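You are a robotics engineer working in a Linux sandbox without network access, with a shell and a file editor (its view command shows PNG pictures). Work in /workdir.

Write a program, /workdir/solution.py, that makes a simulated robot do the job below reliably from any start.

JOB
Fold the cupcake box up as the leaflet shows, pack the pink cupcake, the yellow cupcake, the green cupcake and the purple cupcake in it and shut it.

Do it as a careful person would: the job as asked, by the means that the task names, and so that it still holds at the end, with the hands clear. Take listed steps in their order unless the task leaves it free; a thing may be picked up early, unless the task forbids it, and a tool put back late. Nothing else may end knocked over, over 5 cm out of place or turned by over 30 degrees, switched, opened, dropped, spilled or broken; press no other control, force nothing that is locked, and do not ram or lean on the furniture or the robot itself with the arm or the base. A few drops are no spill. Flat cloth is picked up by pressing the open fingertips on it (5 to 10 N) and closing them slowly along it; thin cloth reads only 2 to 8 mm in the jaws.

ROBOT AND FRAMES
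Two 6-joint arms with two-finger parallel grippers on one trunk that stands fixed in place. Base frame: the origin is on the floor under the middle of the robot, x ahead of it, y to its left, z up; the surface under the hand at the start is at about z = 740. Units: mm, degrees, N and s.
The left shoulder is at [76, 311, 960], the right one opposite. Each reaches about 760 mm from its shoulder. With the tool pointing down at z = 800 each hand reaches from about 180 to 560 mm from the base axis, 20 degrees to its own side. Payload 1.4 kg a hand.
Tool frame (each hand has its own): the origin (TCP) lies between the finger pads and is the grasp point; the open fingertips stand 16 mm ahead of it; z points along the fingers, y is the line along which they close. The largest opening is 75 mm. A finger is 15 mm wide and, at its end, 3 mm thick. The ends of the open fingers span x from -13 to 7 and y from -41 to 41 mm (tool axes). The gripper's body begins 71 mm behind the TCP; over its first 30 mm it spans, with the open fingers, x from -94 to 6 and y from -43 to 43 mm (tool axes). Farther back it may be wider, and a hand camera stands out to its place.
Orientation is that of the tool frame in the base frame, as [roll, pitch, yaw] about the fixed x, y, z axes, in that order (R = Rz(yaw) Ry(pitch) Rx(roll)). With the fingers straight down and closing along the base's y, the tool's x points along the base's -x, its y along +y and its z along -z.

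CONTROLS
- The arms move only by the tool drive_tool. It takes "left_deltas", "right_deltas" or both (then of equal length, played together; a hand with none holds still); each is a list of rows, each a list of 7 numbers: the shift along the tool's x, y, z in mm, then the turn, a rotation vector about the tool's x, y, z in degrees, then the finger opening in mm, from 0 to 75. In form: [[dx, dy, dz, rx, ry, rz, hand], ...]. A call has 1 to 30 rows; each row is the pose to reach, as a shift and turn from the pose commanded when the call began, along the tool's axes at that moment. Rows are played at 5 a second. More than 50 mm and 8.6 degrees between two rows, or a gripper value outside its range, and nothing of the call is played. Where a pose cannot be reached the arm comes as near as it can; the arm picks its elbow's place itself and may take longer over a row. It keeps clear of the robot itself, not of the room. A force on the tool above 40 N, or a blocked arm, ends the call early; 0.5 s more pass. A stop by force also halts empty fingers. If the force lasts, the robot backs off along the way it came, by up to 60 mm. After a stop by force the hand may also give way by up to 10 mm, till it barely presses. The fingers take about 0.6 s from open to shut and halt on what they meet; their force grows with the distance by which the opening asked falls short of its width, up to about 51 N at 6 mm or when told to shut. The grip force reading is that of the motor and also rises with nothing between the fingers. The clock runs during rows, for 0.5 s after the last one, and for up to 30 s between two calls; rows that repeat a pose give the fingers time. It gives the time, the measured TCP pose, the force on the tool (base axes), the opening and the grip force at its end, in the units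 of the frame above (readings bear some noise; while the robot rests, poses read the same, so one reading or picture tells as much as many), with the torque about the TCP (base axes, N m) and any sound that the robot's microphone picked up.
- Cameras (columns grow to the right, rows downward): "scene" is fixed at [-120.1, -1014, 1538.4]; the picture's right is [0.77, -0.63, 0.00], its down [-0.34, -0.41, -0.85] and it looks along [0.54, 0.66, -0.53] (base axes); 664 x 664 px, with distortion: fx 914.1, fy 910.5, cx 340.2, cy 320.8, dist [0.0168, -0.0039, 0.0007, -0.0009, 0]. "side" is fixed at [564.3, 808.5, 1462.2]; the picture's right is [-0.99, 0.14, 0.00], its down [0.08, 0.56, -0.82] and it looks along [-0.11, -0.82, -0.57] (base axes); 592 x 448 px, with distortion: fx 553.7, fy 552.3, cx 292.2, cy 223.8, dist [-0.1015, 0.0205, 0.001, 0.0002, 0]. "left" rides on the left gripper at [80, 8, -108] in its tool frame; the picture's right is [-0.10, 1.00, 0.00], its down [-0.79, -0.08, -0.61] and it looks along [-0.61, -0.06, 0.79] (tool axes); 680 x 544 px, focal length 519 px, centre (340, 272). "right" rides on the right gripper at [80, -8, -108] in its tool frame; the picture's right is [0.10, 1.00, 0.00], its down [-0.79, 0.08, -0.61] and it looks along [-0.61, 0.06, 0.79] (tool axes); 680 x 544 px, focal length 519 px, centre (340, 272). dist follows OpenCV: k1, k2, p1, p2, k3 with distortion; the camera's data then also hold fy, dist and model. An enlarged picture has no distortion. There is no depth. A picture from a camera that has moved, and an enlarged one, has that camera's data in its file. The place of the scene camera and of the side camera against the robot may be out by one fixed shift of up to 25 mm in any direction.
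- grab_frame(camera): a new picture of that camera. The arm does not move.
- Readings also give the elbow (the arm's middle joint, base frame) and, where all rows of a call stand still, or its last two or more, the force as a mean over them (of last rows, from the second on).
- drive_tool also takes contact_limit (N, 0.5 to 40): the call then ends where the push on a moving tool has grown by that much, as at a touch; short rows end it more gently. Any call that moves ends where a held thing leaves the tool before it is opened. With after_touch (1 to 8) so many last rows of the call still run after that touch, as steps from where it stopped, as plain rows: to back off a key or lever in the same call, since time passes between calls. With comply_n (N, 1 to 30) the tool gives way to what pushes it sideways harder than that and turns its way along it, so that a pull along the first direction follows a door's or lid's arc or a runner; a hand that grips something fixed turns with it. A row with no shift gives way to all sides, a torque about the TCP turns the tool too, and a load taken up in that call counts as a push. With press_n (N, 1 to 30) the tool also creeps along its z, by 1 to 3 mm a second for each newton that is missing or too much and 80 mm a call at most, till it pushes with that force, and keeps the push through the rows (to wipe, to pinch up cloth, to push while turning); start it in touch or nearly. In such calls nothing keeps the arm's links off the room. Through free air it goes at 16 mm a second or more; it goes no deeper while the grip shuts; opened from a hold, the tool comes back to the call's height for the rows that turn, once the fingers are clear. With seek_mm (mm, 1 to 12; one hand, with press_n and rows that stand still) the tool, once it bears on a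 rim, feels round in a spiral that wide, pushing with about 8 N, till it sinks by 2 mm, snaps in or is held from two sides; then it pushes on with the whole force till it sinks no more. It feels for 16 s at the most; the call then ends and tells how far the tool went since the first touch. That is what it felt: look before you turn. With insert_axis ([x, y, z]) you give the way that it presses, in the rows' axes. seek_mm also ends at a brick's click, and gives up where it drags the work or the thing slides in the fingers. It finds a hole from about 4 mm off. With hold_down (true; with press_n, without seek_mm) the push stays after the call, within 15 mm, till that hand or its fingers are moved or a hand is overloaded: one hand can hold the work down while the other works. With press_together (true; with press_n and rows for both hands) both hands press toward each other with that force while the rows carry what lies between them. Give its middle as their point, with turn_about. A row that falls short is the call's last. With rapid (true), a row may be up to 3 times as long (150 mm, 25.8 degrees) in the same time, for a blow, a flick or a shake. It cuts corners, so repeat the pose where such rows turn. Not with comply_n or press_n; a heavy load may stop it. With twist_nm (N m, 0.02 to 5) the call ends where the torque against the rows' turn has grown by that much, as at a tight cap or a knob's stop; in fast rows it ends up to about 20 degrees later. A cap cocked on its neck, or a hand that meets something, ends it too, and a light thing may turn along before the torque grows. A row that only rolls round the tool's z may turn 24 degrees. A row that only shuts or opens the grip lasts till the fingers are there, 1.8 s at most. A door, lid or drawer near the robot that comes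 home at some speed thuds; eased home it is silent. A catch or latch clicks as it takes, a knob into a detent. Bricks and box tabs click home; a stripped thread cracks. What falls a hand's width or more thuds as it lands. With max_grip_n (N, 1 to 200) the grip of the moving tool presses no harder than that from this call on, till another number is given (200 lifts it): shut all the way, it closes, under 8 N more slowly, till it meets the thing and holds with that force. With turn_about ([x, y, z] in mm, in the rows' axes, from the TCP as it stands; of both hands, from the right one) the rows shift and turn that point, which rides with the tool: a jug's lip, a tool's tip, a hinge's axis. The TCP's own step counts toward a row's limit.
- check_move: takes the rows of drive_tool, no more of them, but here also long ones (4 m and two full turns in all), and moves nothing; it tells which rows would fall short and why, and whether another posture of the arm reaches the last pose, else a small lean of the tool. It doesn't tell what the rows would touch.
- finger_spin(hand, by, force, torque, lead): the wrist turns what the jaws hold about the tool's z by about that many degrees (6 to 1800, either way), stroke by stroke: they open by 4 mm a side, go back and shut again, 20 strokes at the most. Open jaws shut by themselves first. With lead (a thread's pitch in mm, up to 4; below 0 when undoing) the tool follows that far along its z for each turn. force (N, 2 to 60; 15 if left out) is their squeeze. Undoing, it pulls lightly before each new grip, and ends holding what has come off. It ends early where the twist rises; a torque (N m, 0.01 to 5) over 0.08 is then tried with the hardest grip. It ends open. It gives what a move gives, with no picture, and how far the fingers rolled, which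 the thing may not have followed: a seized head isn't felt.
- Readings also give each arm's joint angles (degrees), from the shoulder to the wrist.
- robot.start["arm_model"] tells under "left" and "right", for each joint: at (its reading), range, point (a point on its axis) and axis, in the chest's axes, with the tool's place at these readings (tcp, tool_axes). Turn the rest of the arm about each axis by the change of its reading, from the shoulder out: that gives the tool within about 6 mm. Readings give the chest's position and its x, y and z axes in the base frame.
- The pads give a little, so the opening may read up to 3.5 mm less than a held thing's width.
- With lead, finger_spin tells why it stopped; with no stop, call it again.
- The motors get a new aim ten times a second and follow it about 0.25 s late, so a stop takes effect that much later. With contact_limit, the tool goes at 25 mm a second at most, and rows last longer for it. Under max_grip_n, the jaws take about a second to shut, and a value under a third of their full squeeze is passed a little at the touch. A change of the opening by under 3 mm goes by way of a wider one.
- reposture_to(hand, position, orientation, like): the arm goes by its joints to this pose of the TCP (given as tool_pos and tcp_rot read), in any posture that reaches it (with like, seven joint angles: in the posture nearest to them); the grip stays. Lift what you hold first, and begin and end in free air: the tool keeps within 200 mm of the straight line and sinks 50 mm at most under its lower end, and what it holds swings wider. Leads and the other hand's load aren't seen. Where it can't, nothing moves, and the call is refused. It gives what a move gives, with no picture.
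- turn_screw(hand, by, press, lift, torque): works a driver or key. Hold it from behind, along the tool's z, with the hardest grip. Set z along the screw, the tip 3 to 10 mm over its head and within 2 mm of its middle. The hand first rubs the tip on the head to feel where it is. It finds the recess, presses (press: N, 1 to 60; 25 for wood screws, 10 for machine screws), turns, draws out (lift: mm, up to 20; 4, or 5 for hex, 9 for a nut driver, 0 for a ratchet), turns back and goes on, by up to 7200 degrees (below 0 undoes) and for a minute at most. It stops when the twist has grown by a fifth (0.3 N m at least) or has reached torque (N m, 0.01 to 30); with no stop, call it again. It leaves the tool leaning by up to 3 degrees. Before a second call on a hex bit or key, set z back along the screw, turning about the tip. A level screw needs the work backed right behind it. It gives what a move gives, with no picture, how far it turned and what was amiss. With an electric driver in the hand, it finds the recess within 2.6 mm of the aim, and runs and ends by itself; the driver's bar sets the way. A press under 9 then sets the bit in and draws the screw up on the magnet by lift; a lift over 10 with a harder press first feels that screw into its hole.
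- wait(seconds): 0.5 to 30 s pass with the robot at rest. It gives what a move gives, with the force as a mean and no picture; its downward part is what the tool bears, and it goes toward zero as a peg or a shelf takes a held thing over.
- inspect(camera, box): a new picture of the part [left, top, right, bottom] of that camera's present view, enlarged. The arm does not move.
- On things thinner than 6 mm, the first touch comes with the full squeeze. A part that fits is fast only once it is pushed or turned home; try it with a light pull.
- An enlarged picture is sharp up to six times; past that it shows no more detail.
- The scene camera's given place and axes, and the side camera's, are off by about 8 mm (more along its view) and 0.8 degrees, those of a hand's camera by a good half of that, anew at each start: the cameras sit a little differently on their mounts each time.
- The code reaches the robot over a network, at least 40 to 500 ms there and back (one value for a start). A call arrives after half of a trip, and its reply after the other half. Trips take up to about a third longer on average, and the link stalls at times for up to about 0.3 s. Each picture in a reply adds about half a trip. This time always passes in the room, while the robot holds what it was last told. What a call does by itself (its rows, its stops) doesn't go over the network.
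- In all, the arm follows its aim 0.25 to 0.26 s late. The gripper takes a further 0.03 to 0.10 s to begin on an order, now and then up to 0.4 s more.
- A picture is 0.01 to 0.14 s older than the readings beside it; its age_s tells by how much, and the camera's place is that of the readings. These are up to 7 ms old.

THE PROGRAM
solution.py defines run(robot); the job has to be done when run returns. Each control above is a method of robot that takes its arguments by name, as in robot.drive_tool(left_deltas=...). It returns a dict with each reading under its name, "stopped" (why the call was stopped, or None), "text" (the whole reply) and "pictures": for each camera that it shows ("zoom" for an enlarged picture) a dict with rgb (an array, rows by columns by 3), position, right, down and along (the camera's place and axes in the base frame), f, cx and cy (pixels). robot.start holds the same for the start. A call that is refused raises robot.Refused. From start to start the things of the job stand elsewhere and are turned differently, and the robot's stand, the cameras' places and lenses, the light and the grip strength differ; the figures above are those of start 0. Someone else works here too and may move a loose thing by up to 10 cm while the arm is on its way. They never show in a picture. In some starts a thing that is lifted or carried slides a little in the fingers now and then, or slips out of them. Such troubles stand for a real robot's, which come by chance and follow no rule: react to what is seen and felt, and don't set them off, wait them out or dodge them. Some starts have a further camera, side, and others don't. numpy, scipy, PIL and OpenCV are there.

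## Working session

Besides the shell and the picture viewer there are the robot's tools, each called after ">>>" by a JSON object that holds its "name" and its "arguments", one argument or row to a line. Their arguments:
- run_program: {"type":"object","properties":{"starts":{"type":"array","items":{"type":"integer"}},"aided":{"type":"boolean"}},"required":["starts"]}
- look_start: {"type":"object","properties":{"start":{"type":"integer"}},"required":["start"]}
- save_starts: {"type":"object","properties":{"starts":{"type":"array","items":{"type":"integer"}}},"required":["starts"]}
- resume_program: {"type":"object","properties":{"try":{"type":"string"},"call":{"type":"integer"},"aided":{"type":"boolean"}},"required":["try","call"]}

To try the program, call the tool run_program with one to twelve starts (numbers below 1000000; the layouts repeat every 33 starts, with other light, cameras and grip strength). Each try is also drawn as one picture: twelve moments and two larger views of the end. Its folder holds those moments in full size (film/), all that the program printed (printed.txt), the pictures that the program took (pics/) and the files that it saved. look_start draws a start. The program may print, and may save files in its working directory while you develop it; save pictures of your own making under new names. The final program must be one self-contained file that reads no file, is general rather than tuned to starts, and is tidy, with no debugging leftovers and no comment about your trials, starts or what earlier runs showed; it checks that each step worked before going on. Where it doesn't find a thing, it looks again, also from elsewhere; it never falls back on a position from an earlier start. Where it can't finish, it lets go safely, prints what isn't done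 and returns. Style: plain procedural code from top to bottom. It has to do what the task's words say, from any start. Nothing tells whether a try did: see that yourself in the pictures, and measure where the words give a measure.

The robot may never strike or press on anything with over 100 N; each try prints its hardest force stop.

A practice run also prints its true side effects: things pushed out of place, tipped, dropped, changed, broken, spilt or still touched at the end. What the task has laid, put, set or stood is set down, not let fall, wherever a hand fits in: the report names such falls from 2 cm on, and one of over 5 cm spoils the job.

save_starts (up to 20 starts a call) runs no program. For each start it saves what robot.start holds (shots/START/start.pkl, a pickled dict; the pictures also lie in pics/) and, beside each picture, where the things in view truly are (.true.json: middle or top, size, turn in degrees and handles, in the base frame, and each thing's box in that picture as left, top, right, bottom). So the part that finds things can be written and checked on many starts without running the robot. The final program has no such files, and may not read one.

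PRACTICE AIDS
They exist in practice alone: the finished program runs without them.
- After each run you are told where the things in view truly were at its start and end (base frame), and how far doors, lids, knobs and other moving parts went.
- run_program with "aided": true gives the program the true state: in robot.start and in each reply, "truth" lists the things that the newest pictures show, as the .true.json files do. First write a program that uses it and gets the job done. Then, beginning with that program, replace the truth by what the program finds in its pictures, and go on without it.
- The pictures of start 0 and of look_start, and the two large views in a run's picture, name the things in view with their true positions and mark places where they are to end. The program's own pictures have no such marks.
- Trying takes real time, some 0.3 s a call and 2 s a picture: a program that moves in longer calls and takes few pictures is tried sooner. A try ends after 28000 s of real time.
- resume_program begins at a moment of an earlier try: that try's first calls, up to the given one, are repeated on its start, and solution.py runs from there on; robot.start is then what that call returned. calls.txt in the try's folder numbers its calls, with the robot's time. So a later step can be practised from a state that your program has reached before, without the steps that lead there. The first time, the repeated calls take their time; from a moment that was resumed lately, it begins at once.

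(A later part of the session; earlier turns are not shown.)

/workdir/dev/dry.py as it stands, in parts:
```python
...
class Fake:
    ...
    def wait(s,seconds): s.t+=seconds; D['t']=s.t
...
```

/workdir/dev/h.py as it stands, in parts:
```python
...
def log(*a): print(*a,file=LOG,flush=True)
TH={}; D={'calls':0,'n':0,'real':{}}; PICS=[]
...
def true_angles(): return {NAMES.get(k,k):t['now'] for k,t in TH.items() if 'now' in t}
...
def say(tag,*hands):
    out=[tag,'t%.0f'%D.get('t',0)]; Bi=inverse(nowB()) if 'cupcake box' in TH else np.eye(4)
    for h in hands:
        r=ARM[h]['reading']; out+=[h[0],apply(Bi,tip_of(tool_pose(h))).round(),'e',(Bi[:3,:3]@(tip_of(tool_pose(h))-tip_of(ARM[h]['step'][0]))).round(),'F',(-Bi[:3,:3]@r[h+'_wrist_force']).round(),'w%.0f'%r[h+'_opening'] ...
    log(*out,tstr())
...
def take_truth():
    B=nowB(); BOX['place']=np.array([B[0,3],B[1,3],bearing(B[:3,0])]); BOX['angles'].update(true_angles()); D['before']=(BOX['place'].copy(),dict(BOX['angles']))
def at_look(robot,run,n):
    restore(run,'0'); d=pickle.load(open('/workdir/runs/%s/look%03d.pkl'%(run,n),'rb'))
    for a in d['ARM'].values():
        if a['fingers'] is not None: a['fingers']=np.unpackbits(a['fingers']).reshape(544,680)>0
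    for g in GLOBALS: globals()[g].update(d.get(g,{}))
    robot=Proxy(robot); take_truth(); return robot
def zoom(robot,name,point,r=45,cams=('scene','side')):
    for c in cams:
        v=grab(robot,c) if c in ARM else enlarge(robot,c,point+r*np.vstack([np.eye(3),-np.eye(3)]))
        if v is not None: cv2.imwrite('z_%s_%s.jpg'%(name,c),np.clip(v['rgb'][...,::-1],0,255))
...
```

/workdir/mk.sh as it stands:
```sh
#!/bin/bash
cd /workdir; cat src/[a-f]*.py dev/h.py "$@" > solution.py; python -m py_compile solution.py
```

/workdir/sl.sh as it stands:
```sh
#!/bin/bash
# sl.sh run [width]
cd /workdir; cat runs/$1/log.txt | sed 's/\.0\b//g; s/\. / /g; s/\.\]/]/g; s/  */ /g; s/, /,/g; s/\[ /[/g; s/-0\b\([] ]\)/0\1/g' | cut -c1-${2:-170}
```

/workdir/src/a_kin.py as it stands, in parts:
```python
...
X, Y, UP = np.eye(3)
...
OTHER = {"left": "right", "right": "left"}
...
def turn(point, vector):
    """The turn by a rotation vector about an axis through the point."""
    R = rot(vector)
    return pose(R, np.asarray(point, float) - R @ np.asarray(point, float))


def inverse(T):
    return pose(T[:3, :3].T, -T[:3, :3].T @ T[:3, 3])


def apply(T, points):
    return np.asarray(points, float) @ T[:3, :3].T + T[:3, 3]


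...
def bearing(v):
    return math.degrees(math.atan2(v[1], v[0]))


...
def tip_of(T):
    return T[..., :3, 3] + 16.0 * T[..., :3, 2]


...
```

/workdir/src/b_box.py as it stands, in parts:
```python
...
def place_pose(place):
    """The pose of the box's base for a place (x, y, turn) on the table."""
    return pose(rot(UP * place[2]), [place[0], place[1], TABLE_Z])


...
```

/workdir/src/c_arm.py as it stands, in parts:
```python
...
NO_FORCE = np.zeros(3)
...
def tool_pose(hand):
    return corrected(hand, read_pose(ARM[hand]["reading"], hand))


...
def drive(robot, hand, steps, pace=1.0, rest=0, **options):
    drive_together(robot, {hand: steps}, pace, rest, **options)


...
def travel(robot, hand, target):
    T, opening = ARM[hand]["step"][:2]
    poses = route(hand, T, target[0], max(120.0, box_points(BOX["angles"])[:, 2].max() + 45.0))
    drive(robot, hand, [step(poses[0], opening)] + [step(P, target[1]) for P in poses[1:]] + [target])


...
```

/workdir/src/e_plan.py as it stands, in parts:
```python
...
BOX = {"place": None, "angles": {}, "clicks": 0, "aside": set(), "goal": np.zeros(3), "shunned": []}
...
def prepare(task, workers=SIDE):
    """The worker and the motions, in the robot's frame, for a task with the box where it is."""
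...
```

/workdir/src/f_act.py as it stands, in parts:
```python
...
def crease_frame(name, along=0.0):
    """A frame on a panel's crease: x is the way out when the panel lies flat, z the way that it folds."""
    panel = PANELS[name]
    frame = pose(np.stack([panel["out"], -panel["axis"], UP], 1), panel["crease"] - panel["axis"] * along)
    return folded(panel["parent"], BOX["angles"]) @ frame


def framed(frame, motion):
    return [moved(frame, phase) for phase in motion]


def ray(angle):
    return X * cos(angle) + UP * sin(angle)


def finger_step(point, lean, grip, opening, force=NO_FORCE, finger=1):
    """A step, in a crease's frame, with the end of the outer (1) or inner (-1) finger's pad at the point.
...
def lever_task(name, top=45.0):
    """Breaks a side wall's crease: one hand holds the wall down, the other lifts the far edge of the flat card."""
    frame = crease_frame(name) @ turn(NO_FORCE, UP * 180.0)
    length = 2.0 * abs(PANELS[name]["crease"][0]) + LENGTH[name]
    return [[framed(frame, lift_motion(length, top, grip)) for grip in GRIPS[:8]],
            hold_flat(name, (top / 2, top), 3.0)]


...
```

View /workdir/pics/m.png

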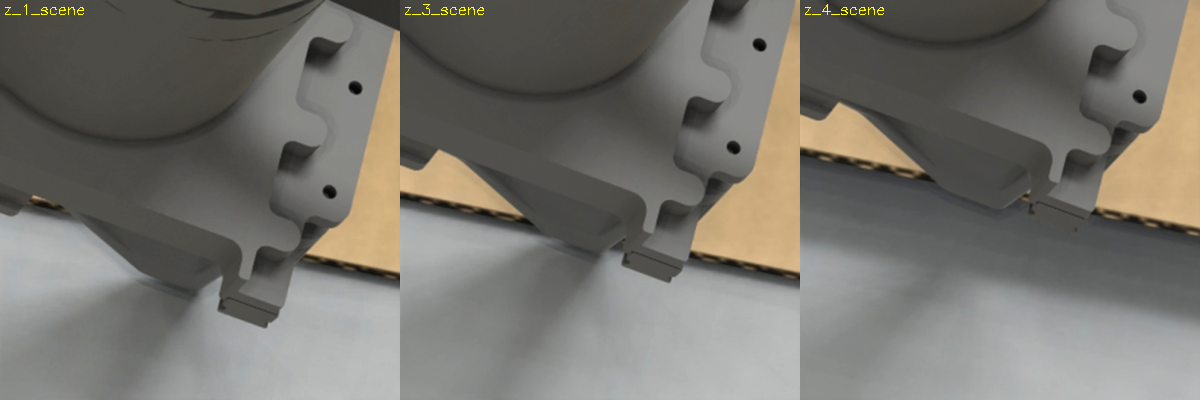

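```bash
cd /workdir && cat > dev/e20.py <<'E'
look=truth_look
def lm(length,top,grip,lean,start):
    def at(angle, gap=0.0, height=0.0, push=0.0, down=0.0):
        return finger_step(ray(angle) * (length + 3.0 + gap) + UP * (height - 1.2), lean, grip, 0.0, -ray(angle) * push - UP * down)
    arc=[at(a,push=7.0) for a in start+[6.4,12.8]]
    return [[at(0.0, 12.0, 50.0)], [at(0.0, 12.0), at(0.0, 12.0, down=4.0), at(0.0, push=9.0, down=4.0)], [], arc, [at(0,push=4),at(0,12),at(0,12,30)]]
def run(robot):
    robot=at_look(robot,'073_start1',13)
    hand,(above,near,take,work,leave),help=prepare(lever_task('left side')); helper=OTHER[hand]
    travel(robot,helper,help[0][0]); drive(robot,helper,help[0][1:],0.6); drive(robot,helper,help[1],0.2)
    travel(robot,hand,above[0])
    F=place_pose(BOX['place'])@crease_frame('left side') @ turn(NO_FORCE, UP * 180.0)
    for grip in [(20,1),(5,1),(-10,1)]:
      for lean,start,pace in [(4,[0],.25),(4,[0],.12),(14,[0],.25),(24,[0],.25),(4,[0,.5,1,2,3],.25)]:
        m=framed(F,lm(206.5,12,grip,lean,start))
        try:
            drive(robot,hand,m[0],0.6); drive(robot,hand,m[1],0.18); drive(robot,hand,m[3],pace); log(grip,lean,len(start),pace,'tilt',TH['cupcake box']['tilt'],'ls',true_angles()['left side']); drive(robot,hand,m[4],0.4)
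        except Trouble as e: log(e)
E
./mk.sh dev/e20.py
```

```text
(no output)
```

>>> {"name": "resume_program", "arguments": {
  "try": "073_start1",
  "call": 171,
  "aided": true
}}

```text
start 1: the program ran to its end; ended at 604 s after 64 calls; force stops 1, the hardest at 40 N; side effects: cake box is still touched; picture: runs/075_start1/film.png
truly, at the start (base frame, mm): cupcake box middle [524.0, -277.0, 741.0], turned 143.0 degrees; pink cupcake middle [457.0, -34.0, 761.0], turned -40.0 degrees; cupcake box inside top [523.0, -279.0, 743.0], turned 143.0 degrees; yellow cupcake middle [528.0, -52.0, 761.0], turned -82.0 degrees; green cupcake middle [622.0, 226.0, 761.0], turned 130.0 degrees; purple cupcake middle [637.0, 50.0, 761.0], turned 148.0 degrees; cupcake box right side middle [441.0, -215.0, 741.0], turned to -0.0 degrees (shut 90.0, open 0.0); cupcake box right back ear middle [377.0, -302.0, 741.0], turned to 0.0 degrees (shut 90.0, open 0.0); cupcake box right front ear middle [506.0, -130.0, 741.0], turned to -0.0 degrees (shut 90.0, open 0.0); cupcake box right lid wing middle [321.0, -393.0, 741.0], turned to 0.0 degrees (shut 90.0, open 0.0); cupcake box back wall middle [459.0, -364.0, 741.0], turned to -0.0 degrees (shut 90.0, open 0.0); cupcake box front wall middle [589.0, -191.0, 741.0], turned to -0.0 degrees (shut 90.0, open 0.0); cupcake box lid middle [397.0, -446.0, 741.0], turned to 0.0 degrees (shut 90.0, open 0.0); cupcake box wall top middle [607.0, -167.0, 741.0], turned to -0.0 degrees (shut 90.0, open 0.0); cupcake box inner wall middle [625.0, -143.0, 741.0], turned to -0.0 degrees (shut 90.0, open 0.0)
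truly, at the end (base frame, mm): cupcake box middle [486.0, -131.0, 742.0], turned 102.0 degrees; pink cupcake middle [468.0, 246.0, 761.0], turned -41.0 degrees; cupcake box inside top [484.0, -131.0, 743.0], turned 102.0 degrees; yellow cupcake middle [349.0, 251.0, 761.0], turned -2.0 degrees; green cupcake middle [622.0, 226.0, 761.0], turned 130.0 degrees; purple cupcake middle [543.0, 248.0, 761.0], turned 149.0 degrees; cupcake box left side middle [508.0, -231.0, 742.0], turned to 0.1 degrees (shut 90.0, open 0.0); cupcake box right side middle [463.0, -30.0, 742.0], turned to -0.0 degrees (shut 90.0, open 0.0); cupcake box left back ear middle [403.0, -254.0, 742.0], turned to 0.2 degrees (shut 90.0, open 0.0); cupcake box left front ear middle [613.0, -208.0, 742.0], turned to 0.2 degrees (shut 90.0, open 0.0); cupcake box back wall middle [380.0, -154.0, 742.0], turned to 0.1 degrees (shut 90.0, open 0.0); cupcake box front wall middle [591.0, -107.0, 742.0], turned to 0.0 degrees (shut 90.0, open 0.0); cupcake box right back ear middle [358.0, -53.0, 742.0], turned to 0.1 degrees (shut 90.0, open 0.0); cupcake box right front ear middle [569.0, -7.0, 742.0], turned to 0.1 degrees (shut 90.0, open 0.0); cupcake box wall top middle [620.0, -101.0, 742.0], turned to 0.2 degrees (shut 90.0, open 0.0); cupcake box inner wall middle [649.0, -95.0, 742.0], turned to -0.0 degrees (shut 90.0, open 0.0)
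truly, parts that move: cupcake box right side turns from 90 (shut) to 0 (open) degrees: -0 at the start, -0 to 3.4 on the way, -0 at the end; cupcake box right back ear turns from 90 (shut) to 0 (open) degrees: 0 at the start, 0 to 0.2 on the way, 0.1 at the end; cupcake box right front ear turns from 90 (shut) to 0 (open) degrees: -0 at the start, -0 to 0.1 on the way, 0.1 at the end; cupcake box right lid wing turns from 90 (shut) to 0 (open) degrees: 0 at the start, 0 to 0 on the way, 0 at the end; cupcake box back wall turns from 90 (shut) to 0 (open) degrees: -0 at the start, -0 to 2.7 on the way, 0.1 at the end; cupcake box front wall turns from 90 (shut) to 0 (open) degrees: -0 at the start, -0 to 0.1 on the way, 0 at the end; cupcake box lid turns from 90 (shut) to 0 (open) degrees: 0 at the start, -1.1 to 0 on the way, -1 at the end; cupcake box wall top turns from 90 (shut) to 0 (open) degrees: -0 at the start, -0 to 0.2 on the way, 0.2 at the end
```

```bash
cd /workdir; ./sl.sh 075_start1
```

```text
 way left [6,37] margin 14
(20,1) 4 1 0.25 tilt 10 ls 9.2
(20,1) 4 1 0.12 tilt 9 ls 8.6
(20,1) 14 1 0.25 tilt 0 ls -0.1
 ODD ['stopped in row 17 (left hand): the force on the tool passed its limit at 40 N (the readings are from after the stop); the commanded pose is now the measured one']
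an arm was held up: stopped in row 17 (left hand): the force on the tool passed its limit at 40 N (the readings are from after the stop); the commanded pose is now the me
(20,1) 4 5 0.25 tilt 0 ls 0.1
(5,1) 4 1 0.25 tilt 0 ls 0.1
(5,1) 4 1 0.12 tilt 0 ls 0.1
(5,1) 14 1 0.25 tilt 0 ls 0.1
(5,1) 24 1 0.25 tilt 0 ls 0.1
(5,1) 4 5 0.25 tilt 0 ls 0.1
(-10,1) 4 1 0.25 tilt 0 ls 0.1
(-10,1) 4 1 0.12 tilt 0 ls 0.1
(-10,1) 14 1 0.25 tilt 0 ls 0.1
(-10,1) 24 1 0.25 tilt 0 ls 0.1
(-10,1) 4 5 0.25 tilt 0 ls 0.1
```

```bash
cd /workdir && cat > dev/e20.py <<'E'
look=truth_look
def lm(length,top,grip,lean,push):
    def at(angle, gap=0.0, height=0.0, push=0.0, down=0.0):
        return finger_step(ray(angle) * (length + 3.0 + gap) + UP * (height - 1.2), lean, grip, 0.0, -ray(angle) * push - UP * down)
    arc=[at(a,push=push) for a in [0,6.4,12.8]]
    return [[at(0.0, 12.0, 50.0)], [at(0.0, 12.0), at(0.0, 12.0, down=4.0), at(0.0, push=push+2, down=4.0)], [], arc, [at(0,push=4),at(0,12),at(0,12,30)]]
def run(robot):
    robot=at_look(robot,'073_start1',13)
    hand,(above,near,take,work,leave),help=prepare(lever_task('left side')); helper=OTHER[hand]
    travel(robot,helper,help[0][0]); drive(robot,helper,help[0][1:],0.6); drive(robot,helper,help[1],0.2)
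    travel(robot,hand,above[0])
    for grip in [(20,1),(5,1),(-10,1)]:
      for lean,push in [(4,7),(-2,7),(4,10),(9,7)]:
        take_truth(); F=place_pose(BOX['place'])@crease_frame('left side') @ turn(NO_FORCE, UP * 180.0)
        m=framed(F,lm(206.5,12,grip,lean,push))
        try:
            drive(robot,hand,m[0],0.6); drive(robot,hand,m[1],0.18); say('near',hand); drive(robot,hand,m[3],.25); out=[true_angles()['left side']]
            for w in (1,2,4): robot.wait(seconds=w); out.append(true_angles()['left side'])
            log(grip,lean,push,out); drive(robot,hand,m[4],0.3)
        except Trouble as e: log(e); return
E
./mk.sh dev/e20.py
```

```text
(no output)
```

>>> {"name": "resume_program", "arguments": {
  "try": "073_start1",
  "call": 171,
  "aided": true
}}

```text
start 1: the program ran to its end; ended at 695 s after 91 calls; force stops 0; side effects: cake box left side is still touched; picture: runs/076_start1/film.png
truly, at the start (base frame, mm): cupcake box middle [524.0, -277.0, 741.0], turned 143.0 degrees; pink cupcake middle [457.0, -34.0, 761.0], turned -40.0 degrees; cupcake box inside top [523.0, -279.0, 743.0], turned 143.0 degrees; yellow cupcake middle [528.0, -52.0, 761.0], turned -82.0 degrees; green cupcake middle [622.0, 226.0, 761.0], turned 130.0 degrees; purple cupcake middle [637.0, 50.0, 761.0], turned 148.0 degrees; cupcake box right side middle [441.0, -215.0, 741.0], turned to -0.0 degrees (shut 90.0, open 0.0); cupcake box right back ear middle [377.0, -302.0, 741.0], turned to 0.0 degrees (shut 90.0, open 0.0); cupcake box right front ear middle [506.0, -130.0, 741.0], turned to -0.0 degrees (shut 90.0, open 0.0); cupcake box right lid wing middle [321.0, -393.0, 741.0], turned to 0.0 degrees (shut 90.0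, open 0.0); cupcake box back wall middle [459.0, -364.0, 741.0], turned to -0.0 degrees (shut 90.0, open 0.0); cupcake box front wall middle [589.0, -191.0, 741.0], turned to -0.0 degrees (shut 90.0, open 0.0); cupcake box lid middle [397.0, -446.0, 741.0], turned to 0.0 degrees (shut 90.0, open 0.0); cupcake box wall top middle [607.0, -167.0, 741.0], turned to -0.0 degrees (shut 90.0, open 0.0); cupcake box inner wall middle [625.0, -143.0, 741.0], turned to -0.0 degrees (shut 90.0, open 0.0)
truly, at the end (base frame, mm): cupcake box middle [476.0, -85.0, 741.0], turned 104.0 degrees; pink cupcake middle [468.0, 246.0, 761.0], turned -41.0 degrees; cupcake box inside top [474.0, -86.0, 743.0], turned 104.0 degrees; yellow cupcake middle [349.0, 251.0, 761.0], turned -2.0 degrees; green cupcake middle [622.0, 226.0, 761.0], turned 130.0 degrees; purple cupcake middle [543.0, 248.0, 761.0], turned 149.0 degrees; cupcake box left side middle [502.0, -185.0, 741.0], turned to -0.1 degrees (shut 90.0, open 0.0); cupcake box right side middle [450.0, 15.0, 742.0], turned to 0.2 degrees (shut 90.0, open 0.0); cupcake box left back ear middle [397.0, -212.0, 742.0], turned to 0.4 degrees (shut 90.0, open 0.0); cupcake box right front ear middle [554.0, 41.0, 742.0], turned to 0.0 degrees (shut 90.0, open 0.0); cupcake box left front ear middle [606.0, -158.0, 742.0], turned to 0.3 degrees (shut 90.0, open 0.0); cupcake box right back ear middle [346.0, -12.0, 742.0], turned to 0.0 degrees (shut 90.0, open 0.0); cupcake box back wall middle [371.0, -112.0, 742.0], turned to 0.1 degrees (shut 90.0, open 0.0); cupcake box front wall middle [581.0, -58.0, 742.0], turned to 0.1 degrees (shut 90.0, open 0.0); cupcake box wall top middle [610.0, -51.0, 742.0], turned to 0.1 degrees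 (shut 90.0, open 0.0); cupcake box left lid wing middle [291.0, -228.0, 742.0], turned to 1.2 degrees (shut 90.0, open 0.0)
truly, parts that move: cupcake box right side turns from 90 (shut) to 0 (open) degrees: -0 at the start, -0.1 to 4.4 on the way, 0.2 at the end; cupcake box right back ear turns from 90 (shut) to 0 (open) degrees: 0 at the start, 0 to 0.1 on the way, 0 at the end; cupcake box right front ear turns from 90 (shut) to 0 (open) degrees: -0 at the start, -0 to -0 on the way, 0 at the end; cupcake box right lid wing turns from 90 (shut) to 0 (open) degrees: 0 at the start, 0 to 0 on the way, 0 at the end; cupcake box back wall turns from 90 (shut) to 0 (open) degrees: -0 at the start, -0 to 3.2 on the way, 0.1 at the end; cupcake box front wall turns from 90 (shut) to 0 (open) degrees: -0 at the start, -0 to 0.1 on the way, 0.1 at the end; cupcake box lid turns from 90 (shut) to 0 (open) degrees: 0 at the start, -1.1 to 0 on the way, -1 at the end; cupcake box wall top turns from 90 (shut) to 0 (open) degrees: -0 at the start, -0 to 0.2 on the way, 0.1 at the end
```

```bash
cd /workdir; ./sl.sh 076_start1 100
```

```text
 way left [6,37] margin 14
near t446 l [131 0 5] e [-2 0 2] F [-12 -3 -5] w0 box(473,-85,742,105 t0) pi(468,246,761 t0) ye(349,
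(20,1) 4 7 [8.9,8.9,8.9,8.9]
near t468 l [132 0 4] e [-1 0 1] F [-11 -1 -4] w0 box(474,-85,742,105 t0) 
(20,1) -2 7 [8.8,8.8,8.8,8.8]
near t491 l [130 0 5] e [-3 0 3] F [-13 0 -4] w0 
(20,1) 4 10 [8.6,8.9,8.9,8.9]
near t512 l [131 1 5] e [-2 1 2] F [-8 1 -5] w0 box(474,-85,741,105 t0) 
(20,1) 9 7 [8.6,8.6,8.7,8.7]
near t534 l [131 -1 2] e [-2 -1 1] F [-11 -2 -2] w0 box(474,-85,742,105 t0) 
(5,1) 4 7 [8.8,9,9,9]
near t555 l [131 -1 1] e [-2 -1 1] F [-11 0 -5] w0 box(474,-85,741,105 t0) 
(5,1) -2 7 [8.8,8.9,8.9,9]
near t576 l [130 -3 3] e [-3 -3 2] F [-9 2 -3] w0 
(5,1) 4 10 [8.8,8.9,8.9,9]
near t598 l [131 -2 2] e [-2 -2 1] F [-10 0 -3] w0 
(5,1) 9 7 [9.1,9.1,9.2,9.2]
near t618 l [131 -2 2] e [-2 -2 0] F [-8 0 -3] w0 box(475,-85,741,105 t0) 
(-10,1) 4 7 [8.8,8.9,8.9,9]
near t639 l [130 -4 2] e [-3 -4 0] F [-11 -2 -3] w0 
(-10,1) -2 7 [10.6,10.5,10.5,10.4]
near t660 l [130 -3 2] e [-4 -3 1] F [-14 -1 -2] w0 box(475,-85,742,105 t0) 
(-10,1) 4 10 [10.8,10.8,10.8,10.8]
near t681 l [131 -3 2] e [-2 -3 0] F [-9 -1 -4] w0 box(476,-85,741,104 t0) 
(-10,1) 9 7 [9.3,9.8,9.8,9.8]
```

```bash
cd /workdir && cat > dev/e20.py <<'E'
look=truth_look
def run(robot):
    robot=at_look(robot,'073_start1',13)
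    hand,(above,near,take,work,leave),help=prepare(lever_task('left side')); helper=OTHER[hand]
    travel(robot,helper,help[0][0]); drive(robot,helper,help[0][1:],0.6); drive(robot,helper,help[1],0.2)
    travel(robot,hand,above[0]); drive(robot,hand,near,0.18)
    B=place_pose(BOX['place'])
    for i,s in enumerate(work):
        drive(robot,hand,[s],0.25); p=apply(inverse(B),tip_of(tool_pose(hand)))-[-76.5,0,1.5]; say('s%d r%.1f a%.1f'%(i,np.hypot(p[0],p[2]),bearing(p[[0,2]])),hand)
        if i in(2,3,4): zoom(robot,str(i),tip_of(tool_pose(hand)),40,('scene',))
E
./mk.sh dev/e20.py
```

```text
(no output)
```

>>> {"name": "resume_program", "arguments": {
  "try": "073_start1",
  "call": 171,
  "aided": true
}}

```text
start 1: the program ran to its end; ended at 457 s after 18 calls; force stops 0; side effects: cake box left side is still touched; picture: runs/077_start1/film.png
truly, at the start (base frame, mm): cupcake box middle [524.0, -277.0, 741.0], turned 143.0 degrees; pink cupcake middle [457.0, -34.0, 761.0], turned -40.0 degrees; cupcake box inside top [523.0, -279.0, 743.0], turned 143.0 degrees; yellow cupcake middle [528.0, -52.0, 761.0], turned -82.0 degrees; green cupcake middle [622.0, 226.0, 761.0], turned 130.0 degrees; purple cupcake middle [637.0, 50.0, 761.0], turned 148.0 degrees; cupcake box right side middle [441.0, -215.0, 741.0], turned to -0.0 degrees (shut 90.0, open 0.0); cupcake box right back ear middle [377.0, -302.0, 741.0], turned to 0.0 degrees (shut 90.0, open 0.0); cupcake box right front ear middle [506.0, -130.0, 741.0], turned to -0.0 degrees (shut 90.0, open 0.0); cupcake box right lid wing middle [321.0, -393.0, 741.0], turned to 0.0 degrees (shut 90.0, open 0.0); cupcake box back wall middle [459.0, -364.0, 741.0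], turned to -0.0 degrees (shut 90.0, open 0.0); cupcake box front wall middle [589.0, -191.0, 741.0], turned to -0.0 degrees (shut 90.0, open 0.0); cupcake box lid middle [397.0, -446.0, 741.0], turned to 0.0 degrees (shut 90.0, open 0.0); cupcake box wall top middle [607.0, -167.0, 741.0], turned to -0.0 degrees (shut 90.0, open 0.0); cupcake box inner wall middle [625.0, -143.0, 741.0], turned to -0.0 degrees (shut 90.0, open 0.0)
truly, at the end (base frame, mm): cupcake box middle [473.0, -85.0, 741.0], turned 105.0 degrees; pink cupcake middle [468.0, 246.0, 761.0], turned -41.0 degrees; cupcake box inside top [472.0, -85.0, 743.0], turned 105.0 degrees; yellow cupcake middle [349.0, 251.0, 761.0], turned -2.0 degrees; green cupcake middle [622.0, 226.0, 761.0], turned 130.0 degrees; purple cupcake middle [543.0, 248.0, 761.0], turned 149.0 degrees; cupcake box left side middle [500.0, -185.0, 741.0], turned to -0.1 degrees (shut 90.0, open 0.0); cupcake box left back ear middle [396.0, -212.0, 742.0], turned to 0.2 degrees (shut 90.0, open 0.0); cupcake box left front ear middle [604.0, -157.0, 742.0], turned to 0.2 degrees (shut 90.0, open 0.0); cupcake box back wall middle [369.0, -112.0, 742.0], turned to 0.5 degrees (shut 90.0, open 0.0); cupcake box right side middle [447.0, 15.0, 742.0], turned to 0.5 degrees (shut 90.0, open 0.0); cupcake box front wall middle [578.0, -57.0, 742.0], turned to -0.0 degrees (shut 90.0, open 0.0); cupcake box wall top middle [607.0, -50.0, 742.0], turned to 0.2 degrees (shut 90.0, open 0.0); cupcake box right back ear middle [343.0, -13.0, 742.0], turned to -0.0 degrees (shut 90.0, open 0.0); cupcake box right front ear middle [551.0, 42.0, 742.0], turned to 0.1 degrees (shut 90.0, open 0.0); cupcake box inner wall middle [636.0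, -42.0, 742.0], turned to -0.0 degrees (shut 90.0, open 0.0)
truly, parts that move: cupcake box right side turns from 90 (shut) to 0 (open) degrees: -0 at the start, -0.1 to 3.4 on the way, 0.5 at the end; cupcake box right back ear turns from 90 (shut) to 0 (open) degrees: 0 at the start, 0 to 0.1 on the way, -0 at the end; cupcake box right front ear turns from 90 (shut) to 0 (open) degrees: -0 at the start, -0 to 0.1 on the way, 0.1 at the end; cupcake box right lid wing turns from 90 (shut) to 0 (open) degrees: 0 at the start, 0 to 0 on the way, 0 at the end; cupcake box back wall turns from 90 (shut) to 0 (open) degrees: -0 at the start, -0 to 2.6 on the way, 0.5 at the end; cupcake box front wall turns from 90 (shut) to 0 (open) degrees: -0 at the start, -0 to 0.1 on the way, -0 at the end; cupcake box lid turns from 90 (shut) to 0 (open) degrees: 0 at the start, -1.1 to 0 on the way, -1 at the end; cupcake box wall top turns from 90 (shut) to 0 (open) degrees: -0 at the start, -0 to 0.2 on the way, 0.2 at the end
[ WARN:0@24.295] global loadsave.cpp:1063 imwrite_ Unsupported depth image for selected encoder is fallbacked to CV_8U.
```

```bash
cd /workdir; ./sl.sh 077_start1 120
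```

```text
 way left [6,37] margin 14
s0 r208.7 a1.1 t446 l [132 0 6] e [-1 0 3] F [-6 1 1] w0 box(473,-85,742,105 t0) pi(468,246,761 t0) ye(349,251,761 t0) g
s1 r208.5 a5.2 t448 l [131 1 20] e [-1 0 -6] F [-6 0 0] w0 box(474,-85,746,105 t4) rs=2 ls=4 
s2 r208.8 a11.2 t449 l [130 0 42] e [0 0 -7] F [-6 1 2] w0 box(474,-86,754,105 t9) B=3 ls=9 
s3 r178.3 a25.6 t451 l [84 2 79] e [-37 2 7] F [-2 -2 0] w0 box(473,-85,741,105 t0) B=0 ls=0 
s4 r178.4 a33 t452 l [73 0 99] e [-39 0 5] F [-2 -1 0] w0 
s5 r181.5 a39.1 t454 l [64 3 116] e [-37 3 2] F [-1 -1 1] w0 
s6 r184.3 a44.2 t456 l [56 5 130] e [-32 5 -3] F [-1 -1 0] w0 
s7 r185.8 a49.2 t457 l [45 5 142] e [-27 5 -8] F [1 1 0] w0 
```

```bash
cd /workdir && cat > dev/e20.py <<'E'
look=truth_look
def lm(length,top,grip,lean,push):
    def at(angle, gap=0.0, height=0.0, push=0.0, down=0.0):
        return finger_step(ray(angle) * (length + 3.0 + gap) + UP * (height - 1.2), lean, grip, 0.0, -ray(angle) * push - UP * down)
    arc=[at(a,push=push) for a in [0,6.4,12.8,19,26]]
    return [[at(0.0, 12.0, 50.0)], [at(0.0, 12.0), at(0.0, 12.0, down=4.0), at(0.0, push=push+2, down=4.0)], [], arc, arc[-2::-1]+[at(0,push=4),at(0,12),at(0,12,30)], [at(26),at(26,20),at(0,20,50)]]
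def run(robot):
    robot=at_look(robot,'073_start1',13)
    hand,(above,near,take,work,leave),help=prepare(lever_task('left side')); helper=OTHER[hand]
    travel(robot,helper,help[0][0]); drive(robot,helper,help[0][1:],0.6); drive(robot,helper,help[1],0.2)
    travel(robot,hand,above[0])
    for grip in [(20,1),(5,1),(-10,1)]:
      for lean,push in [(4,7),(-3,7),(4,11),(10,7)]:
        take_truth(); F=place_pose(BOX['place'])@crease_frame('left side') @ turn(NO_FORCE, UP * 180.0)
        m=framed(F,lm(206.5,12,grip,lean,push))
        try:
            drive(robot,hand,m[0],0.6); drive(robot,hand,m[1],0.18); drive(robot,hand,m[3],.25); t=TH['cupcake box']['tilt']
            say(str((grip,lean,push,t)),hand); drive(robot,hand,m[4] if t>5 else m[5],0.3)
        except Trouble as e: log(e); return
E
./mk.sh dev/e20.py
```

```text
(no output)
```

>>> {"name": "resume_program", "arguments": {
  "try": "073_start1",
  "call": 171,
  "aided": true
}}

```text
start 1: the program ran to its end; ended at 565 s after 46 calls; force stops 1, the hardest at 40 N; side effects: cake box left side is still touched; picture: runs/078_start1/film.png
truly, at the start (base frame, mm): cupcake box middle [524.0, -277.0, 741.0], turned 143.0 degrees; pink cupcake middle [457.0, -34.0, 761.0], turned -40.0 degrees; cupcake box inside top [523.0, -279.0, 743.0], turned 143.0 degrees; yellow cupcake middle [528.0, -52.0, 761.0], turned -82.0 degrees; green cupcake middle [622.0, 226.0, 761.0], turned 130.0 degrees; purple cupcake middle [637.0, 50.0, 761.0], turned 148.0 degrees; cupcake box right side middle [441.0, -215.0, 741.0], turned to -0.0 degrees (shut 90.0, open 0.0); cupcake box right back ear middle [377.0, -302.0, 741.0], turned to 0.0 degrees (shut 90.0, open 0.0); cupcake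 box right front ear middle [506.0, -130.0, 741.0], turned to -0.0 degrees (shut 90.0, open 0.0); cupcake box right lid wing middle [321.0, -393.0, 741.0], turned to 0.0 degrees (shut 90.0, open 0.0); cupcake box back wall middle [459.0, -364.0, 741.0], turned to -0.0 degrees (shut 90.0, open 0.0); cupcake box front wall middle [589.0, -191.0, 741.0], turned to -0.0 degrees (shut 90.0, open 0.0); cupcake box lid middle [397.0, -446.0, 741.0], turned to 0.0 degrees (shut 90.0, open 0.0); cupcake box wall top middle [607.0, -167.0, 741.0], turned to -0.0 degrees (shut 90.0, open 0.0); cupcake box inner wall middle [625.0, -143.0, 741.0], turned to -0.0 degrees (shut 90.0, open 0.0)
truly, at the end (base frame, mm): cupcake box middle [486.0, -94.0, 741.0], turned 101.0 degrees; pink cupcake middle [468.0, 246.0, 761.0], turned -41.0 degrees; cupcake box inside top [485.0, -95.0, 743.0], turned 101.0 degrees; yellow cupcake middle [349.0, 251.0, 761.0], turned -2.0 degrees; green cupcake middle [622.0, 226.0, 761.0], turned 130.0 degrees; purple cupcake middle [543.0, 248.0, 761.0], turned 149.0 degrees; cupcake box left side middle [505.0, -196.0, 743.0], turned to 3.1 degrees (shut 90.0, open 0.0); cupcake box right side middle [467.0, 7.0, 742.0], turned to 1.0 degrees (shut 90.0, open 0.0); cupcake box right front ear middle [573.0, 27.0, 742.0], turned to -0.0 degrees (shut 90.0, open 0.0); cupcake box left back ear middle [400.0, -215.0, 743.0], turned to 0.4 degrees (shut 90.0, open 0.0); cupcake box left front ear middle [611.0, -176.0, 743.0], turned to 0.3 degrees (shut 90.0, open 0.0); cupcake box right back ear middle [362.0, -13.0, 742.0], turned to 0.1 degrees (shut 90.0, open 0.0); cupcake box back wall middle [380.0, -114.0, 742.0], turned to 0.1 degrees (shut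 90.0, open 0.0); cupcake box front wall middle [593.0, -74.0, 742.0], turned to 0.2 degrees (shut 90.0, open 0.0); cupcake box wall top middle [622.0, -69.0, 742.0], turned to -0.0 degrees (shut 90.0, open 0.0); cupcake box inner wall middle [651.0, -63.0, 742.0], turned to -0.1 degrees (shut 90.0, open 0.0)
truly, parts that move: cupcake box right side turns from 90 (shut) to 0 (open) degrees: -0 at the start, -0.1 to 13.7 on the way, 1 at the end; cupcake box right back ear turns from 90 (shut) to 0 (open) degrees: 0 at the start, -0.1 to 0.1 on the way, 0.1 at the end; cupcake box right front ear turns from 90 (shut) to 0 (open) degrees: -0 at the start, -0 to 0.1 on the way, -0 at the end; cupcake box right lid wing turns from 90 (shut) to 0 (open) degrees: 0 at the start, 0 to 0 on the way, 0 at the end; cupcake box back wall turns from 90 (shut) to 0 (open) degrees: -0 at the start, -0 to 4.6 on the way, 0.1 at the end; cupcake box front wall turns from 90 (shut) to 0 (open) degrees: -0 at the start, -0 to 0.3 on the way, 0.2 at the end; cupcake box lid turns from 90 (shut) to 0 (open) degrees: 0 at the start, -1.1 to 0 on the way, -1 at the end; cupcake box wall top turns from 90 (shut) to 0 (open) degrees: -0 at the start, -0 to 0.2 on the way, -0 at the end
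```

```bash
cd /workdir; ./sl.sh 078_start1 120
```

```text
 way left [6,37] margin 14
((20,1),4,7,0) t449 l [71 0 100] e [-41 0 6] F [3 2 0] w0 box(473,-85,741,105 t0) pi(468,246,761 t0) ye(349,251,761 t0) 
((20,1),-3,7,0) t462 l [71 2 96] e [-40 2 2] F [1 0 0] w0 box(473,-85,742,105 t0) 
((20,1),4,11,0) t476 l [54 8 101] e [-59 7 7] F [0 0 1] w0 box(474,-84,742,105 t0) 
((20,1),10,7,0) t490 l [76 4 96] e [-36 4 2] F [-1 0 1] w0 
((5,1),4,7,0) t502 l [75 -4 96] e [-37 -4 3] F [-3 -3 0] w0 box(474,-84,741,105 t0) 
((5,1),-3,7,20) t514 l [119 -1 83] e [4 -1 -9] F [-10 -3 0] w0 box(475,-88,770,105 t20) rs=12 B=4 ls=17 
((5,1),4,11,19) t529 l [119 -3 80] e [3 -3 -12] F [-11 -2 -1] w0 box(475,-88,767,105 t19) rs=14 
((5,1),10,7,1) t544 l [80 -2 93] e [-32 -2 0] F [-1 -1 0] w0 box(474,-84,743,105 t1) rs=0 B=1 ls=1 
((-10,1),4,7,17) t556 l [112 -12 83] e [-5 -19 -11] F [-12 -2 -2] w0 box(479,-88,764,103 t17) rs=14 B=5 ls=17 
 ODD ['stopped in row 14 (left hand): the force on the tool passed its limit at 40 N (the readings are from after the st
an arm was held up: stopped in row 14 (left hand): the force on the tool passed its limit at 40 N (the readings are from
```

```bash
cd /workdir && cat > dev/e20.py <<'E'
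look=truth_look
def lm(length,top,grip,lean,push):
    def at(angle, gap=0.0, height=0.0, push=0.0, down=0.0):
        return finger_step(ray(angle) * (length + gap) + UP * (height - 1.2), lean, grip, 60.0, -ray(angle) * push - UP * down)
    arc=[at(a,push=push) for a in [0,6.4,12.8,19,26]]
    return [[at(0.0, 12.0, 50.0)], [at(0.0, 12.0), at(0.0, 12.0, down=4.0), at(0.0, push=push+2, down=4.0)], [], arc, arc[-2:0:-1]+[at(3,push=3),at(2,12),at(0,12,30)], [at(26),at(26,20),at(0,20,50)]]
def run(robot):
    robot=at_look(robot,'073_start1',13)
    hand,(above,near,take,work,leave),help=prepare(lever_task('left side')); helper=OTHER[hand]
    travel(robot,helper,help[0][0]); drive(robot,helper,help[0][1:],0.6); drive(robot,helper,help[1],0.2)
    travel(robot,hand,above[0])
    for grip in [(20,1),(5,1),(-10,1)]:
      for lean,push in [(6,7),(6,4.5),(14,7),(30,7)]:
        take_truth(); F=place_pose(BOX['place'])@crease_frame('left side') @ turn(NO_FORCE, UP * 180.0)
        m=framed(F,lm(206.5,12,grip,lean,push))
        try:
            drive(robot,hand,m[0],0.6); drive(robot,hand,m[1],0.18); say('near',hand); drive(robot,hand,m[3],.25); t=TH['cupcake box']['tilt']
            say(str((grip,lean,push,t)),hand); drive(robot,hand,m[4] if t>5 else m[5],0.3)
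        except Trouble as e: log(e); return
E
./mk.sh dev/e20.py
```

```text
(no output)
```

>>> {"name": "resume_program", "arguments": {
  "try": "073_start1",
  "call": 171,
  "aided": true
}}

```text
start 1: the program ran to its end; ended at 588 s after 54 calls; force stops 0; side effects: cake box left side is still touched; picture: runs/079_start1/film.png
truly, at the start (base frame, mm): cupcake box middle [524.0, -277.0, 741.0], turned 143.0 degrees; pink cupcake middle [457.0, -34.0, 761.0], turned -40.0 degrees; cupcake box inside top [523.0, -279.0, 743.0], turned 143.0 degrees; yellow cupcake middle [528.0, -52.0, 761.0], turned -82.0 degrees; green cupcake middle [622.0, 226.0, 761.0], turned 130.0 degrees; purple cupcake middle [637.0, 50.0, 761.0], turned 148.0 degrees; cupcake box right side middle [441.0, -215.0, 741.0], turned to -0.0 degrees (shut 90.0, open 0.0); cupcake box right back ear middle [377.0, -302.0, 741.0], turned to 0.0 degrees (shut 90.0, open 0.0); cupcake box right front ear middle [506.0, -130.0, 741.0], turned to -0.0 degrees (shut 90.0, open 0.0); cupcake box right lid wing middle [321.0, -393.0, 741.0], turned to 0.0 degrees (shut 90.0, open 0.0); cupcake box back wall middle [459.0, -364.0, 741.0], turned to -0.0 degrees (shut 90.0, open 0.0); cupcake box front wall middle [589.0, -191.0, 741.0], turned to -0.0 degrees (shut 90.0, open 0.0); cupcake box lid middle [397.0, -446.0, 741.0], turned to 0.0 degrees (shut 90.0, open 0.0); cupcake box wall top middle [607.0, -167.0, 741.0], turned to -0.0 degrees (shut 90.0, open 0.0); cupcake box inner wall middle [625.0, -143.0, 741.0], turned to -0.0 degrees (shut 90.0, open 0.0)
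truly, at the end (base frame, mm): cupcake box middle [481.0, -84.0, 741.0], turned 102.0 degrees; pink cupcake middle [468.0, 246.0, 761.0], turned -41.0 degrees; cupcake box inside top [479.0, -84.0, 743.0], turned 102.0 degrees; yellow cupcake middle [349.0, 251.0, 761.0], turned -2.0 degrees; green cupcake middle [622.0, 226.0, 761.0], turned 130.0 degrees; purple cupcake middle [543.0, 248.0, 761.0], turned 149.0 degrees; cupcake box left side middle [502.0, -185.0, 741.0], turned to -0.1 degrees (shut 90.0, open 0.0); cupcake box right side middle [460.0, 17.0, 742.0], turned to -0.0 degrees (shut 90.0, open 0.0); cupcake box left back ear middle [397.0, -207.0, 742.0], turned to 0.4 degrees (shut 90.0, open 0.0); cupcake box left front ear middle [608.0, -162.0, 742.0], turned to 0.3 degrees (shut 90.0, open 0.0); cupcake box right front ear middle [565.0, 39.0, 742.0], turned to -0.0 degrees (shut 90.0, open 0.0); cupcake box right back ear middle [355.0, -5.0, 741.0], turned to 0.0 degrees (shut 90.0, open 0.0); cupcake box back wall middle [375.0, -106.0, 742.0], turned to 0.6 degrees (shut 90.0, open 0.0); cupcake box front wall middle [587.0, -61.0, 742.0], turned to 0.1 degrees (shut 90.0, open 0.0); cupcake box wall top middle [616.0, -55.0, 742.0], turned to 0.0 degrees (shut 90.0, open 0.0); cupcake box inner wall middle [645.0, -49.0, 742.0], turned to -0.1 degrees (shut 90.0, open 0.0)
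truly, parts that move: cupcake box right side turns from 90 (shut) to 0 (open) degrees: -0 at the start, -0.3 to 5.2 on the way, -0 at the end; cupcake box right back ear turns from 90 (shut) to 0 (open) degrees: 0 at the start, 0 to 0 on the way, 0 at the end; cupcake box right front ear turns from 90 (shut) to 0 (open) degrees: -0 at the start, -0 to 0.7 on the way, -0 at the end; cupcake box right lid wing turns from 90 (shut) to 0 (open) degrees: 0 at the start, 0 to 0 on the way, 0 at the end; cupcake box back wall turns from 90 (shut) to 0 (open) degrees: -0 at the start, -0 to 3.8 on the way, 0.6 at the end; cupcake box front wall turns from 90 (shut) to 0 (open) degrees: -0 at the start, -0 to 0.1 on the way, 0.1 at the end; cupcake box lid turns from 90 (shut) to 0 (open) degrees: 0 at the start, -1.1 to 0 on the way, -1 at the end; cupcake box wall top turns from 90 (shut) to 0 (open) degrees: -0 at the start, -0 to 0.2 on the way, 0 at the end
```

```bash
cd /workdir; ./sl.sh 079_start1 120
```

```text
 way left [6,37] margin 14
near t447 l [98 0 8] e [-2 0 3] F [-10 0 -3] w61 box(473,-85,741,105 t0) pi(468,246,761 t0) ye(349,251,761 t0) gr(622,22
((20,1),6,7,0) t450 l [46 6 99] e [-33 6 3] F [-1 -1 1] w60 box(473,-85,742,105 t0) 
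near t459 l [100 1 8] e [-1 1 2] F [-8 0 -4] w60 
((20,1),6,4.5,0) t462 l [55 4 96] e [-23 3 0] F [0 -1 1] w60 box(473,-84,741,105 t0) 
near t471 l [100 2 13] e [-2 2 3] F [-8 1 -4] w60 
((20,1),14,7,0) t474 l [44 3 108] e [-37 3 8] F [2 1 0] w60 box(473,-84,742,105 t0) 
near t484 l [104 4 21] e [-1 4 4] F [-11 -1 -6] w60 box(473,-84,741,105 t0) 
((20,1),30,7,0) t487 l [58 7 115] e [-26 6 7] F [-1 0 0] w60 box(474,-84,741,105 t0) 
near t497 l [99 -1 6] e [-2 -1 2] F [-10 0 -3] w60 
((5,1),6,7,0) t500 l [47 1 95] e [-32 1 0] F [-2 -1 0] w60 box(474,-84,742,105 t0) 
near t508 l [99 0 5] e [0 0 1] F [-9 -1 -4] w60 box(474,-83,742,105 t0) 
((5,1),6,4.5,0) t511 l [52 -3 99] e [-27 -3 4] F [-3 -2 1] w60 box(474,-83,741,105 t0) 
near t520 l [100 -1 10] e [-1 -1 2] F [-11 -1 -4] w61 box(474,-83,742,105 t0) 
((5,1),14,7,0) t523 l [45 -3 105] e [-35 -3 6] F [-1 -1 0] w60 box(474,-83,741,105 t0) 
near t533 l [104 0 19] e [0 0 3] F [-10 0 -4] w61 
((5,1),30,7,0) t536 l [58 1 111] e [-25 1 5] F [1 2 0] w60 
near t545 l [98 -2 5] e [-2 -2 1] F [-11 -2 -3] w60 
((-10,1),6,7,13) t548 l [83 -13 70] e [0 -19 -25] F [-8 0 -1] w61 box(478,-86,759,103 t13) rs=5 B=4 ls=13 
near t558 l [91 -7 8] e [-9 -7 3] F [-7 -1 -3] w60 box(481,-84,742,102 t0) rs=0 B=0 ls=0 
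((-10,1),6,4.5,0) t561 l [64 1 78] e [-15 1 -17] F [-2 -1 1] w60 
near t570 l [99 -2 10] e [-3 -2 1] F [-10 0 -4] w60 box(481,-84,741,102 t0) 
((-10,1),14,7,0) t573 l [45 -7 103] e [-36 -7 4] F [-2 -1 -1] w60 
near t582 l [104 -3 18] e [-1 -3 2] F [-10 0 -4] w60 
((-10,1),30,7,0) t585 l [58 -2 111] e [-25 -2 4] F [0 -1 0] w60 
```

```bash
cd /workdir && cat > dev/e20.py <<'E'
look=truth_look
def lm(length,top,grip,lean,co,push):
    def at(angle, gap=0.0, height=0.0, push=0.0, down=0.0):
        return finger_step(ray(angle) * (length + 3.0 + gap) + UP * (height - 1.2), lean-co*angle, grip, 0.0, -ray(angle) * push - UP * down)
    arc=[at(a,push=push) for a in [0,6.4,12.8,19,26,32]]
    return [[at(0.0, 12.0, 50.0)], [at(0.0, 12.0), at(0.0, 12.0, down=5.0), at(0.0, push=push+2, down=5.0)], [], arc, arc[-2:0:-1]+[at(3,push=3),at(2,12),at(0,12,30)], [at(26),at(26,20),at(0,20,50)]]
def run(robot):
    robot=at_look(robot,'073_start1',13)
    hand,(above,near,take,work,leave),help=prepare(lever_task('left side')); helper=OTHER[hand]
    travel(robot,helper,help[0][0]); drive(robot,helper,help[0][1:],0.6); drive(robot,helper,help[1],0.2)
    travel(robot,hand,above[0])
    for grip in [(20,1),(8,1),(0,1)]:
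      for lean,co,push in [(0,.7,7),(-8,0,7),(-15,0,7),(-8,.4,9),(-3,0,5)]:
        take_truth(); F=place_pose(BOX['place'])@crease_frame('left side') @ turn(NO_FORCE, UP * 180.0)
        m=framed(F,lm(206.5,12,grip,lean,co,push))
        try:
            drive(robot,hand,m[0],0.6); drive(robot,hand,m[1],0.18); drive(robot,hand,m[3],.25); t=TH['cupcake box']['tilt']
            say(str((grip,lean,co,push,t)),hand); drive(robot,hand,m[4] if t>5 else m[5],0.3)
        except Trouble as e: log(e); return
E
./mk.sh dev/e20.py
```

```text
(no output)
```

>>> {"name": "resume_program", "arguments": {
  "try": "073_start1",
  "call": 171,
  "aided": true
}}

```text
start 1: the program ran to its end; ended at 593 s after 51 calls; force stops 0; side effects: cake box left side is still touched; picture: runs/080_start1/film.png
truly, at the start (base frame, mm): cupcake box middle [524.0, -277.0, 741.0], turned 143.0 degrees; pink cupcake middle [457.0, -34.0, 761.0], turned -40.0 degrees; cupcake box inside top [523.0, -279.0, 743.0], turned 143.0 degrees; yellow cupcake middle [528.0, -52.0, 761.0], turned -82.0 degrees; green cupcake middle [622.0, 226.0, 761.0], turned 130.0 degrees; purple cupcake middle [637.0, 50.0, 761.0], turned 148.0 degrees; cupcake box right side middle [441.0, -215.0, 741.0], turned to -0.0 degrees (shut 90.0, open 0.0); cupcake box right back ear middle [377.0, -302.0, 741.0], turned to 0.0 degrees (shut 90.0, open 0.0); cupcake box right front ear middle [506.0, -130.0, 741.0], turned to -0.0 degrees (shut 90.0, open 0.0); cupcake box right lid wing middle [321.0, -393.0, 741.0], turned to 0.0 degrees (shut 90.0, open 0.0); cupcake box back wall middle [459.0, -364.0, 741.0], turned to -0.0 degrees (shut 90.0, open 0.0); cupcake box front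 wall middle [589.0, -191.0, 741.0], turned to -0.0 degrees (shut 90.0, open 0.0); cupcake box lid middle [397.0, -446.0, 741.0], turned to 0.0 degrees (shut 90.0, open 0.0); cupcake box wall top middle [607.0, -167.0, 741.0], turned to -0.0 degrees (shut 90.0, open 0.0); cupcake box inner wall middle [625.0, -143.0, 741.0], turned to -0.0 degrees (shut 90.0, open 0.0)
truly, at the end (base frame, mm): cupcake box middle [482.0, -83.0, 745.0], turned 102.0 degrees; pink cupcake middle [468.0, 246.0, 761.0], turned -41.0 degrees; cupcake box inside top [481.0, -84.0, 746.0], turned 102.0 degrees; yellow cupcake middle [349.0, 251.0, 761.0], turned -2.0 degrees; green cupcake middle [622.0, 226.0, 761.0], turned 130.0 degrees; purple cupcake middle [543.0, 248.0, 761.0], turned 149.0 degrees; cupcake box left side middle [503.0, -184.0, 741.0], turned to 2.4 degrees (shut 90.0, open 0.0); cupcake box right side middle [465.0, 4.0, 772.0], turned to 59.8 degrees (shut 90.0, open 0.0); cupcake box right back ear middle [359.0, -18.0, 772.0], turned to 0.1 degrees (shut 90.0, open 0.0); cupcake box left back ear middle [398.0, -206.0, 742.0], turned to 0.5 degrees (shut 90.0, open 0.0); cupcake box left front ear middle [608.0, -162.0, 742.0], turned to 0.3 degrees (shut 90.0, open 0.0); cupcake box right front ear middle [570.0, 25.0, 772.0], turned to -0.1 degrees (shut 90.0, open 0.0); cupcake box back wall middle [376.0, -105.0, 745.0], turned to 0.1 degrees (shut 90.0, open 0.0); cupcake box front wall middle [588.0, -61.0, 745.0], turned to 0.6 degrees (shut 90.0, open 0.0); cupcake box wall top middle [618.0, -56.0, 745.0], turned to 0.1 degrees (shut 90.0, open 0.0); cupcake box right lid wing middle [254.0, -36.0, 750.0], turned to 0.1 degrees (shut 90.0, open 0.0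)
truly, parts that move: cupcake box right side turns from 90 (shut) to 0 (open) degrees: -0 at the start, -0 to 105.1 on the way, 59.8 at the end; cupcake box right back ear turns from 90 (shut) to 0 (open) degrees: 0 at the start, -0.6 to 0.3 on the way, 0.1 at the end; cupcake box right front ear turns from 90 (shut) to 0 (open) degrees: -0 at the start, -0.1 to -0 on the way, -0.1 at the end; cupcake box right lid wing turns from 90 (shut) to 0 (open) degrees: 0 at the start, 0 to 0.1 on the way, 0.1 at the end; cupcake box back wall turns from 90 (shut) to 0 (open) degrees: -0 at the start, -0 to 4.7 on the way, 0.1 at the end; cupcake box front wall turns from 90 (shut) to 0 (open) degrees: -0 at the start, -0 to 0.6 on the way, 0.6 at the end; cupcake box lid turns from 90 (shut) to 0 (open) degrees: 0 at the start, -1.1 to 0 on the way, -1 at the end; cupcake box wall top turns from 90 (shut) to 0 (open) degrees: -0 at the start, -0 to 0.2 on the way, 0.1 at the end
```

```bash
cd /workdir; ./sl.sh 080_start1 130
```

```text
 way left [6,37] margin 14
((20,1),0,0.7,7,0) t451 l [72 17 88] e [-32 7 -26] F [-2 -1 0] w0 box(480,-87,742,103 t0) rs=6 pi(468,246,761 t0) ye(349,251,761 t
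((20,1),-8,0,7,20) t465 l [99 2 102] e [-6 0 -12] F [-8 -2 1] w0 box(481,-91,769,102 t20) rs=45 B=5 ls=19 
((20,1),-15,0,7,20) t479 l [78 -7 105] e [-26 -9 -9] F [-6 0 0] w0 box(481,-91,768,102 t20) rs=64 
((20,1),-8,0.4,9,11) t495 l [74 5 85] e [-29 6 -28] F [0 2 1] w0 box(480,-88,756,103 t11) rs=84 B=2 ls=11 
((20,1),-3,0,5,1) t509 l [73 2 113] e [-28 2 -1] F [-2 -2 0] w0 box(480,-86,743,102 t1) rs=54 B=0 ls=1 
((8,1),0,0.7,7,8) t522 l [77 8 77] e [-24 8 -35] F [0 1 1] w0 box(480,-86,752,102 t8) rs=85 B=2 ls=8 
((8,1),-8,0,7,1) t537 l [68 0 100] e [-33 0 -12] F [-2 -2 0] w0 box(481,-85,743,102 t1) rs=57 B=0 ls=1 
((8,1),-15,0,7,13) t551 l [71 4 85] e [-31 3 -27] F [-2 -1 1] w0 box(482,-86,758,102 t13) rs=85 B=2 ls=12 
((8,1),-8,0.4,9,10) t565 l [74 16 77] e [-28 15 -35] F [-4 -2 0] w0 box(482,-85,755,102 t10) rs=87 ls=10 
((8,1),-3,0,5,1) t579 l [72 -3 108] e [-28 -3 -4] F [-2 -2 1] w0 box(482,-83,743,102 t1) rs=60 B=0 ls=1 
((0,1),0,0.7,7,3) t592 l [97 21 69] e [-4 21 -43] F [3 2 1] w0 box(482,-83,745,102 t3) rs=64 ls=3 
 ODD ['left hand out of reach,approached as far as the arm can: row 1 (row 1: joint 4 at its end (1 is at the shoulder); short by 
an arm was held up: it fell short
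```

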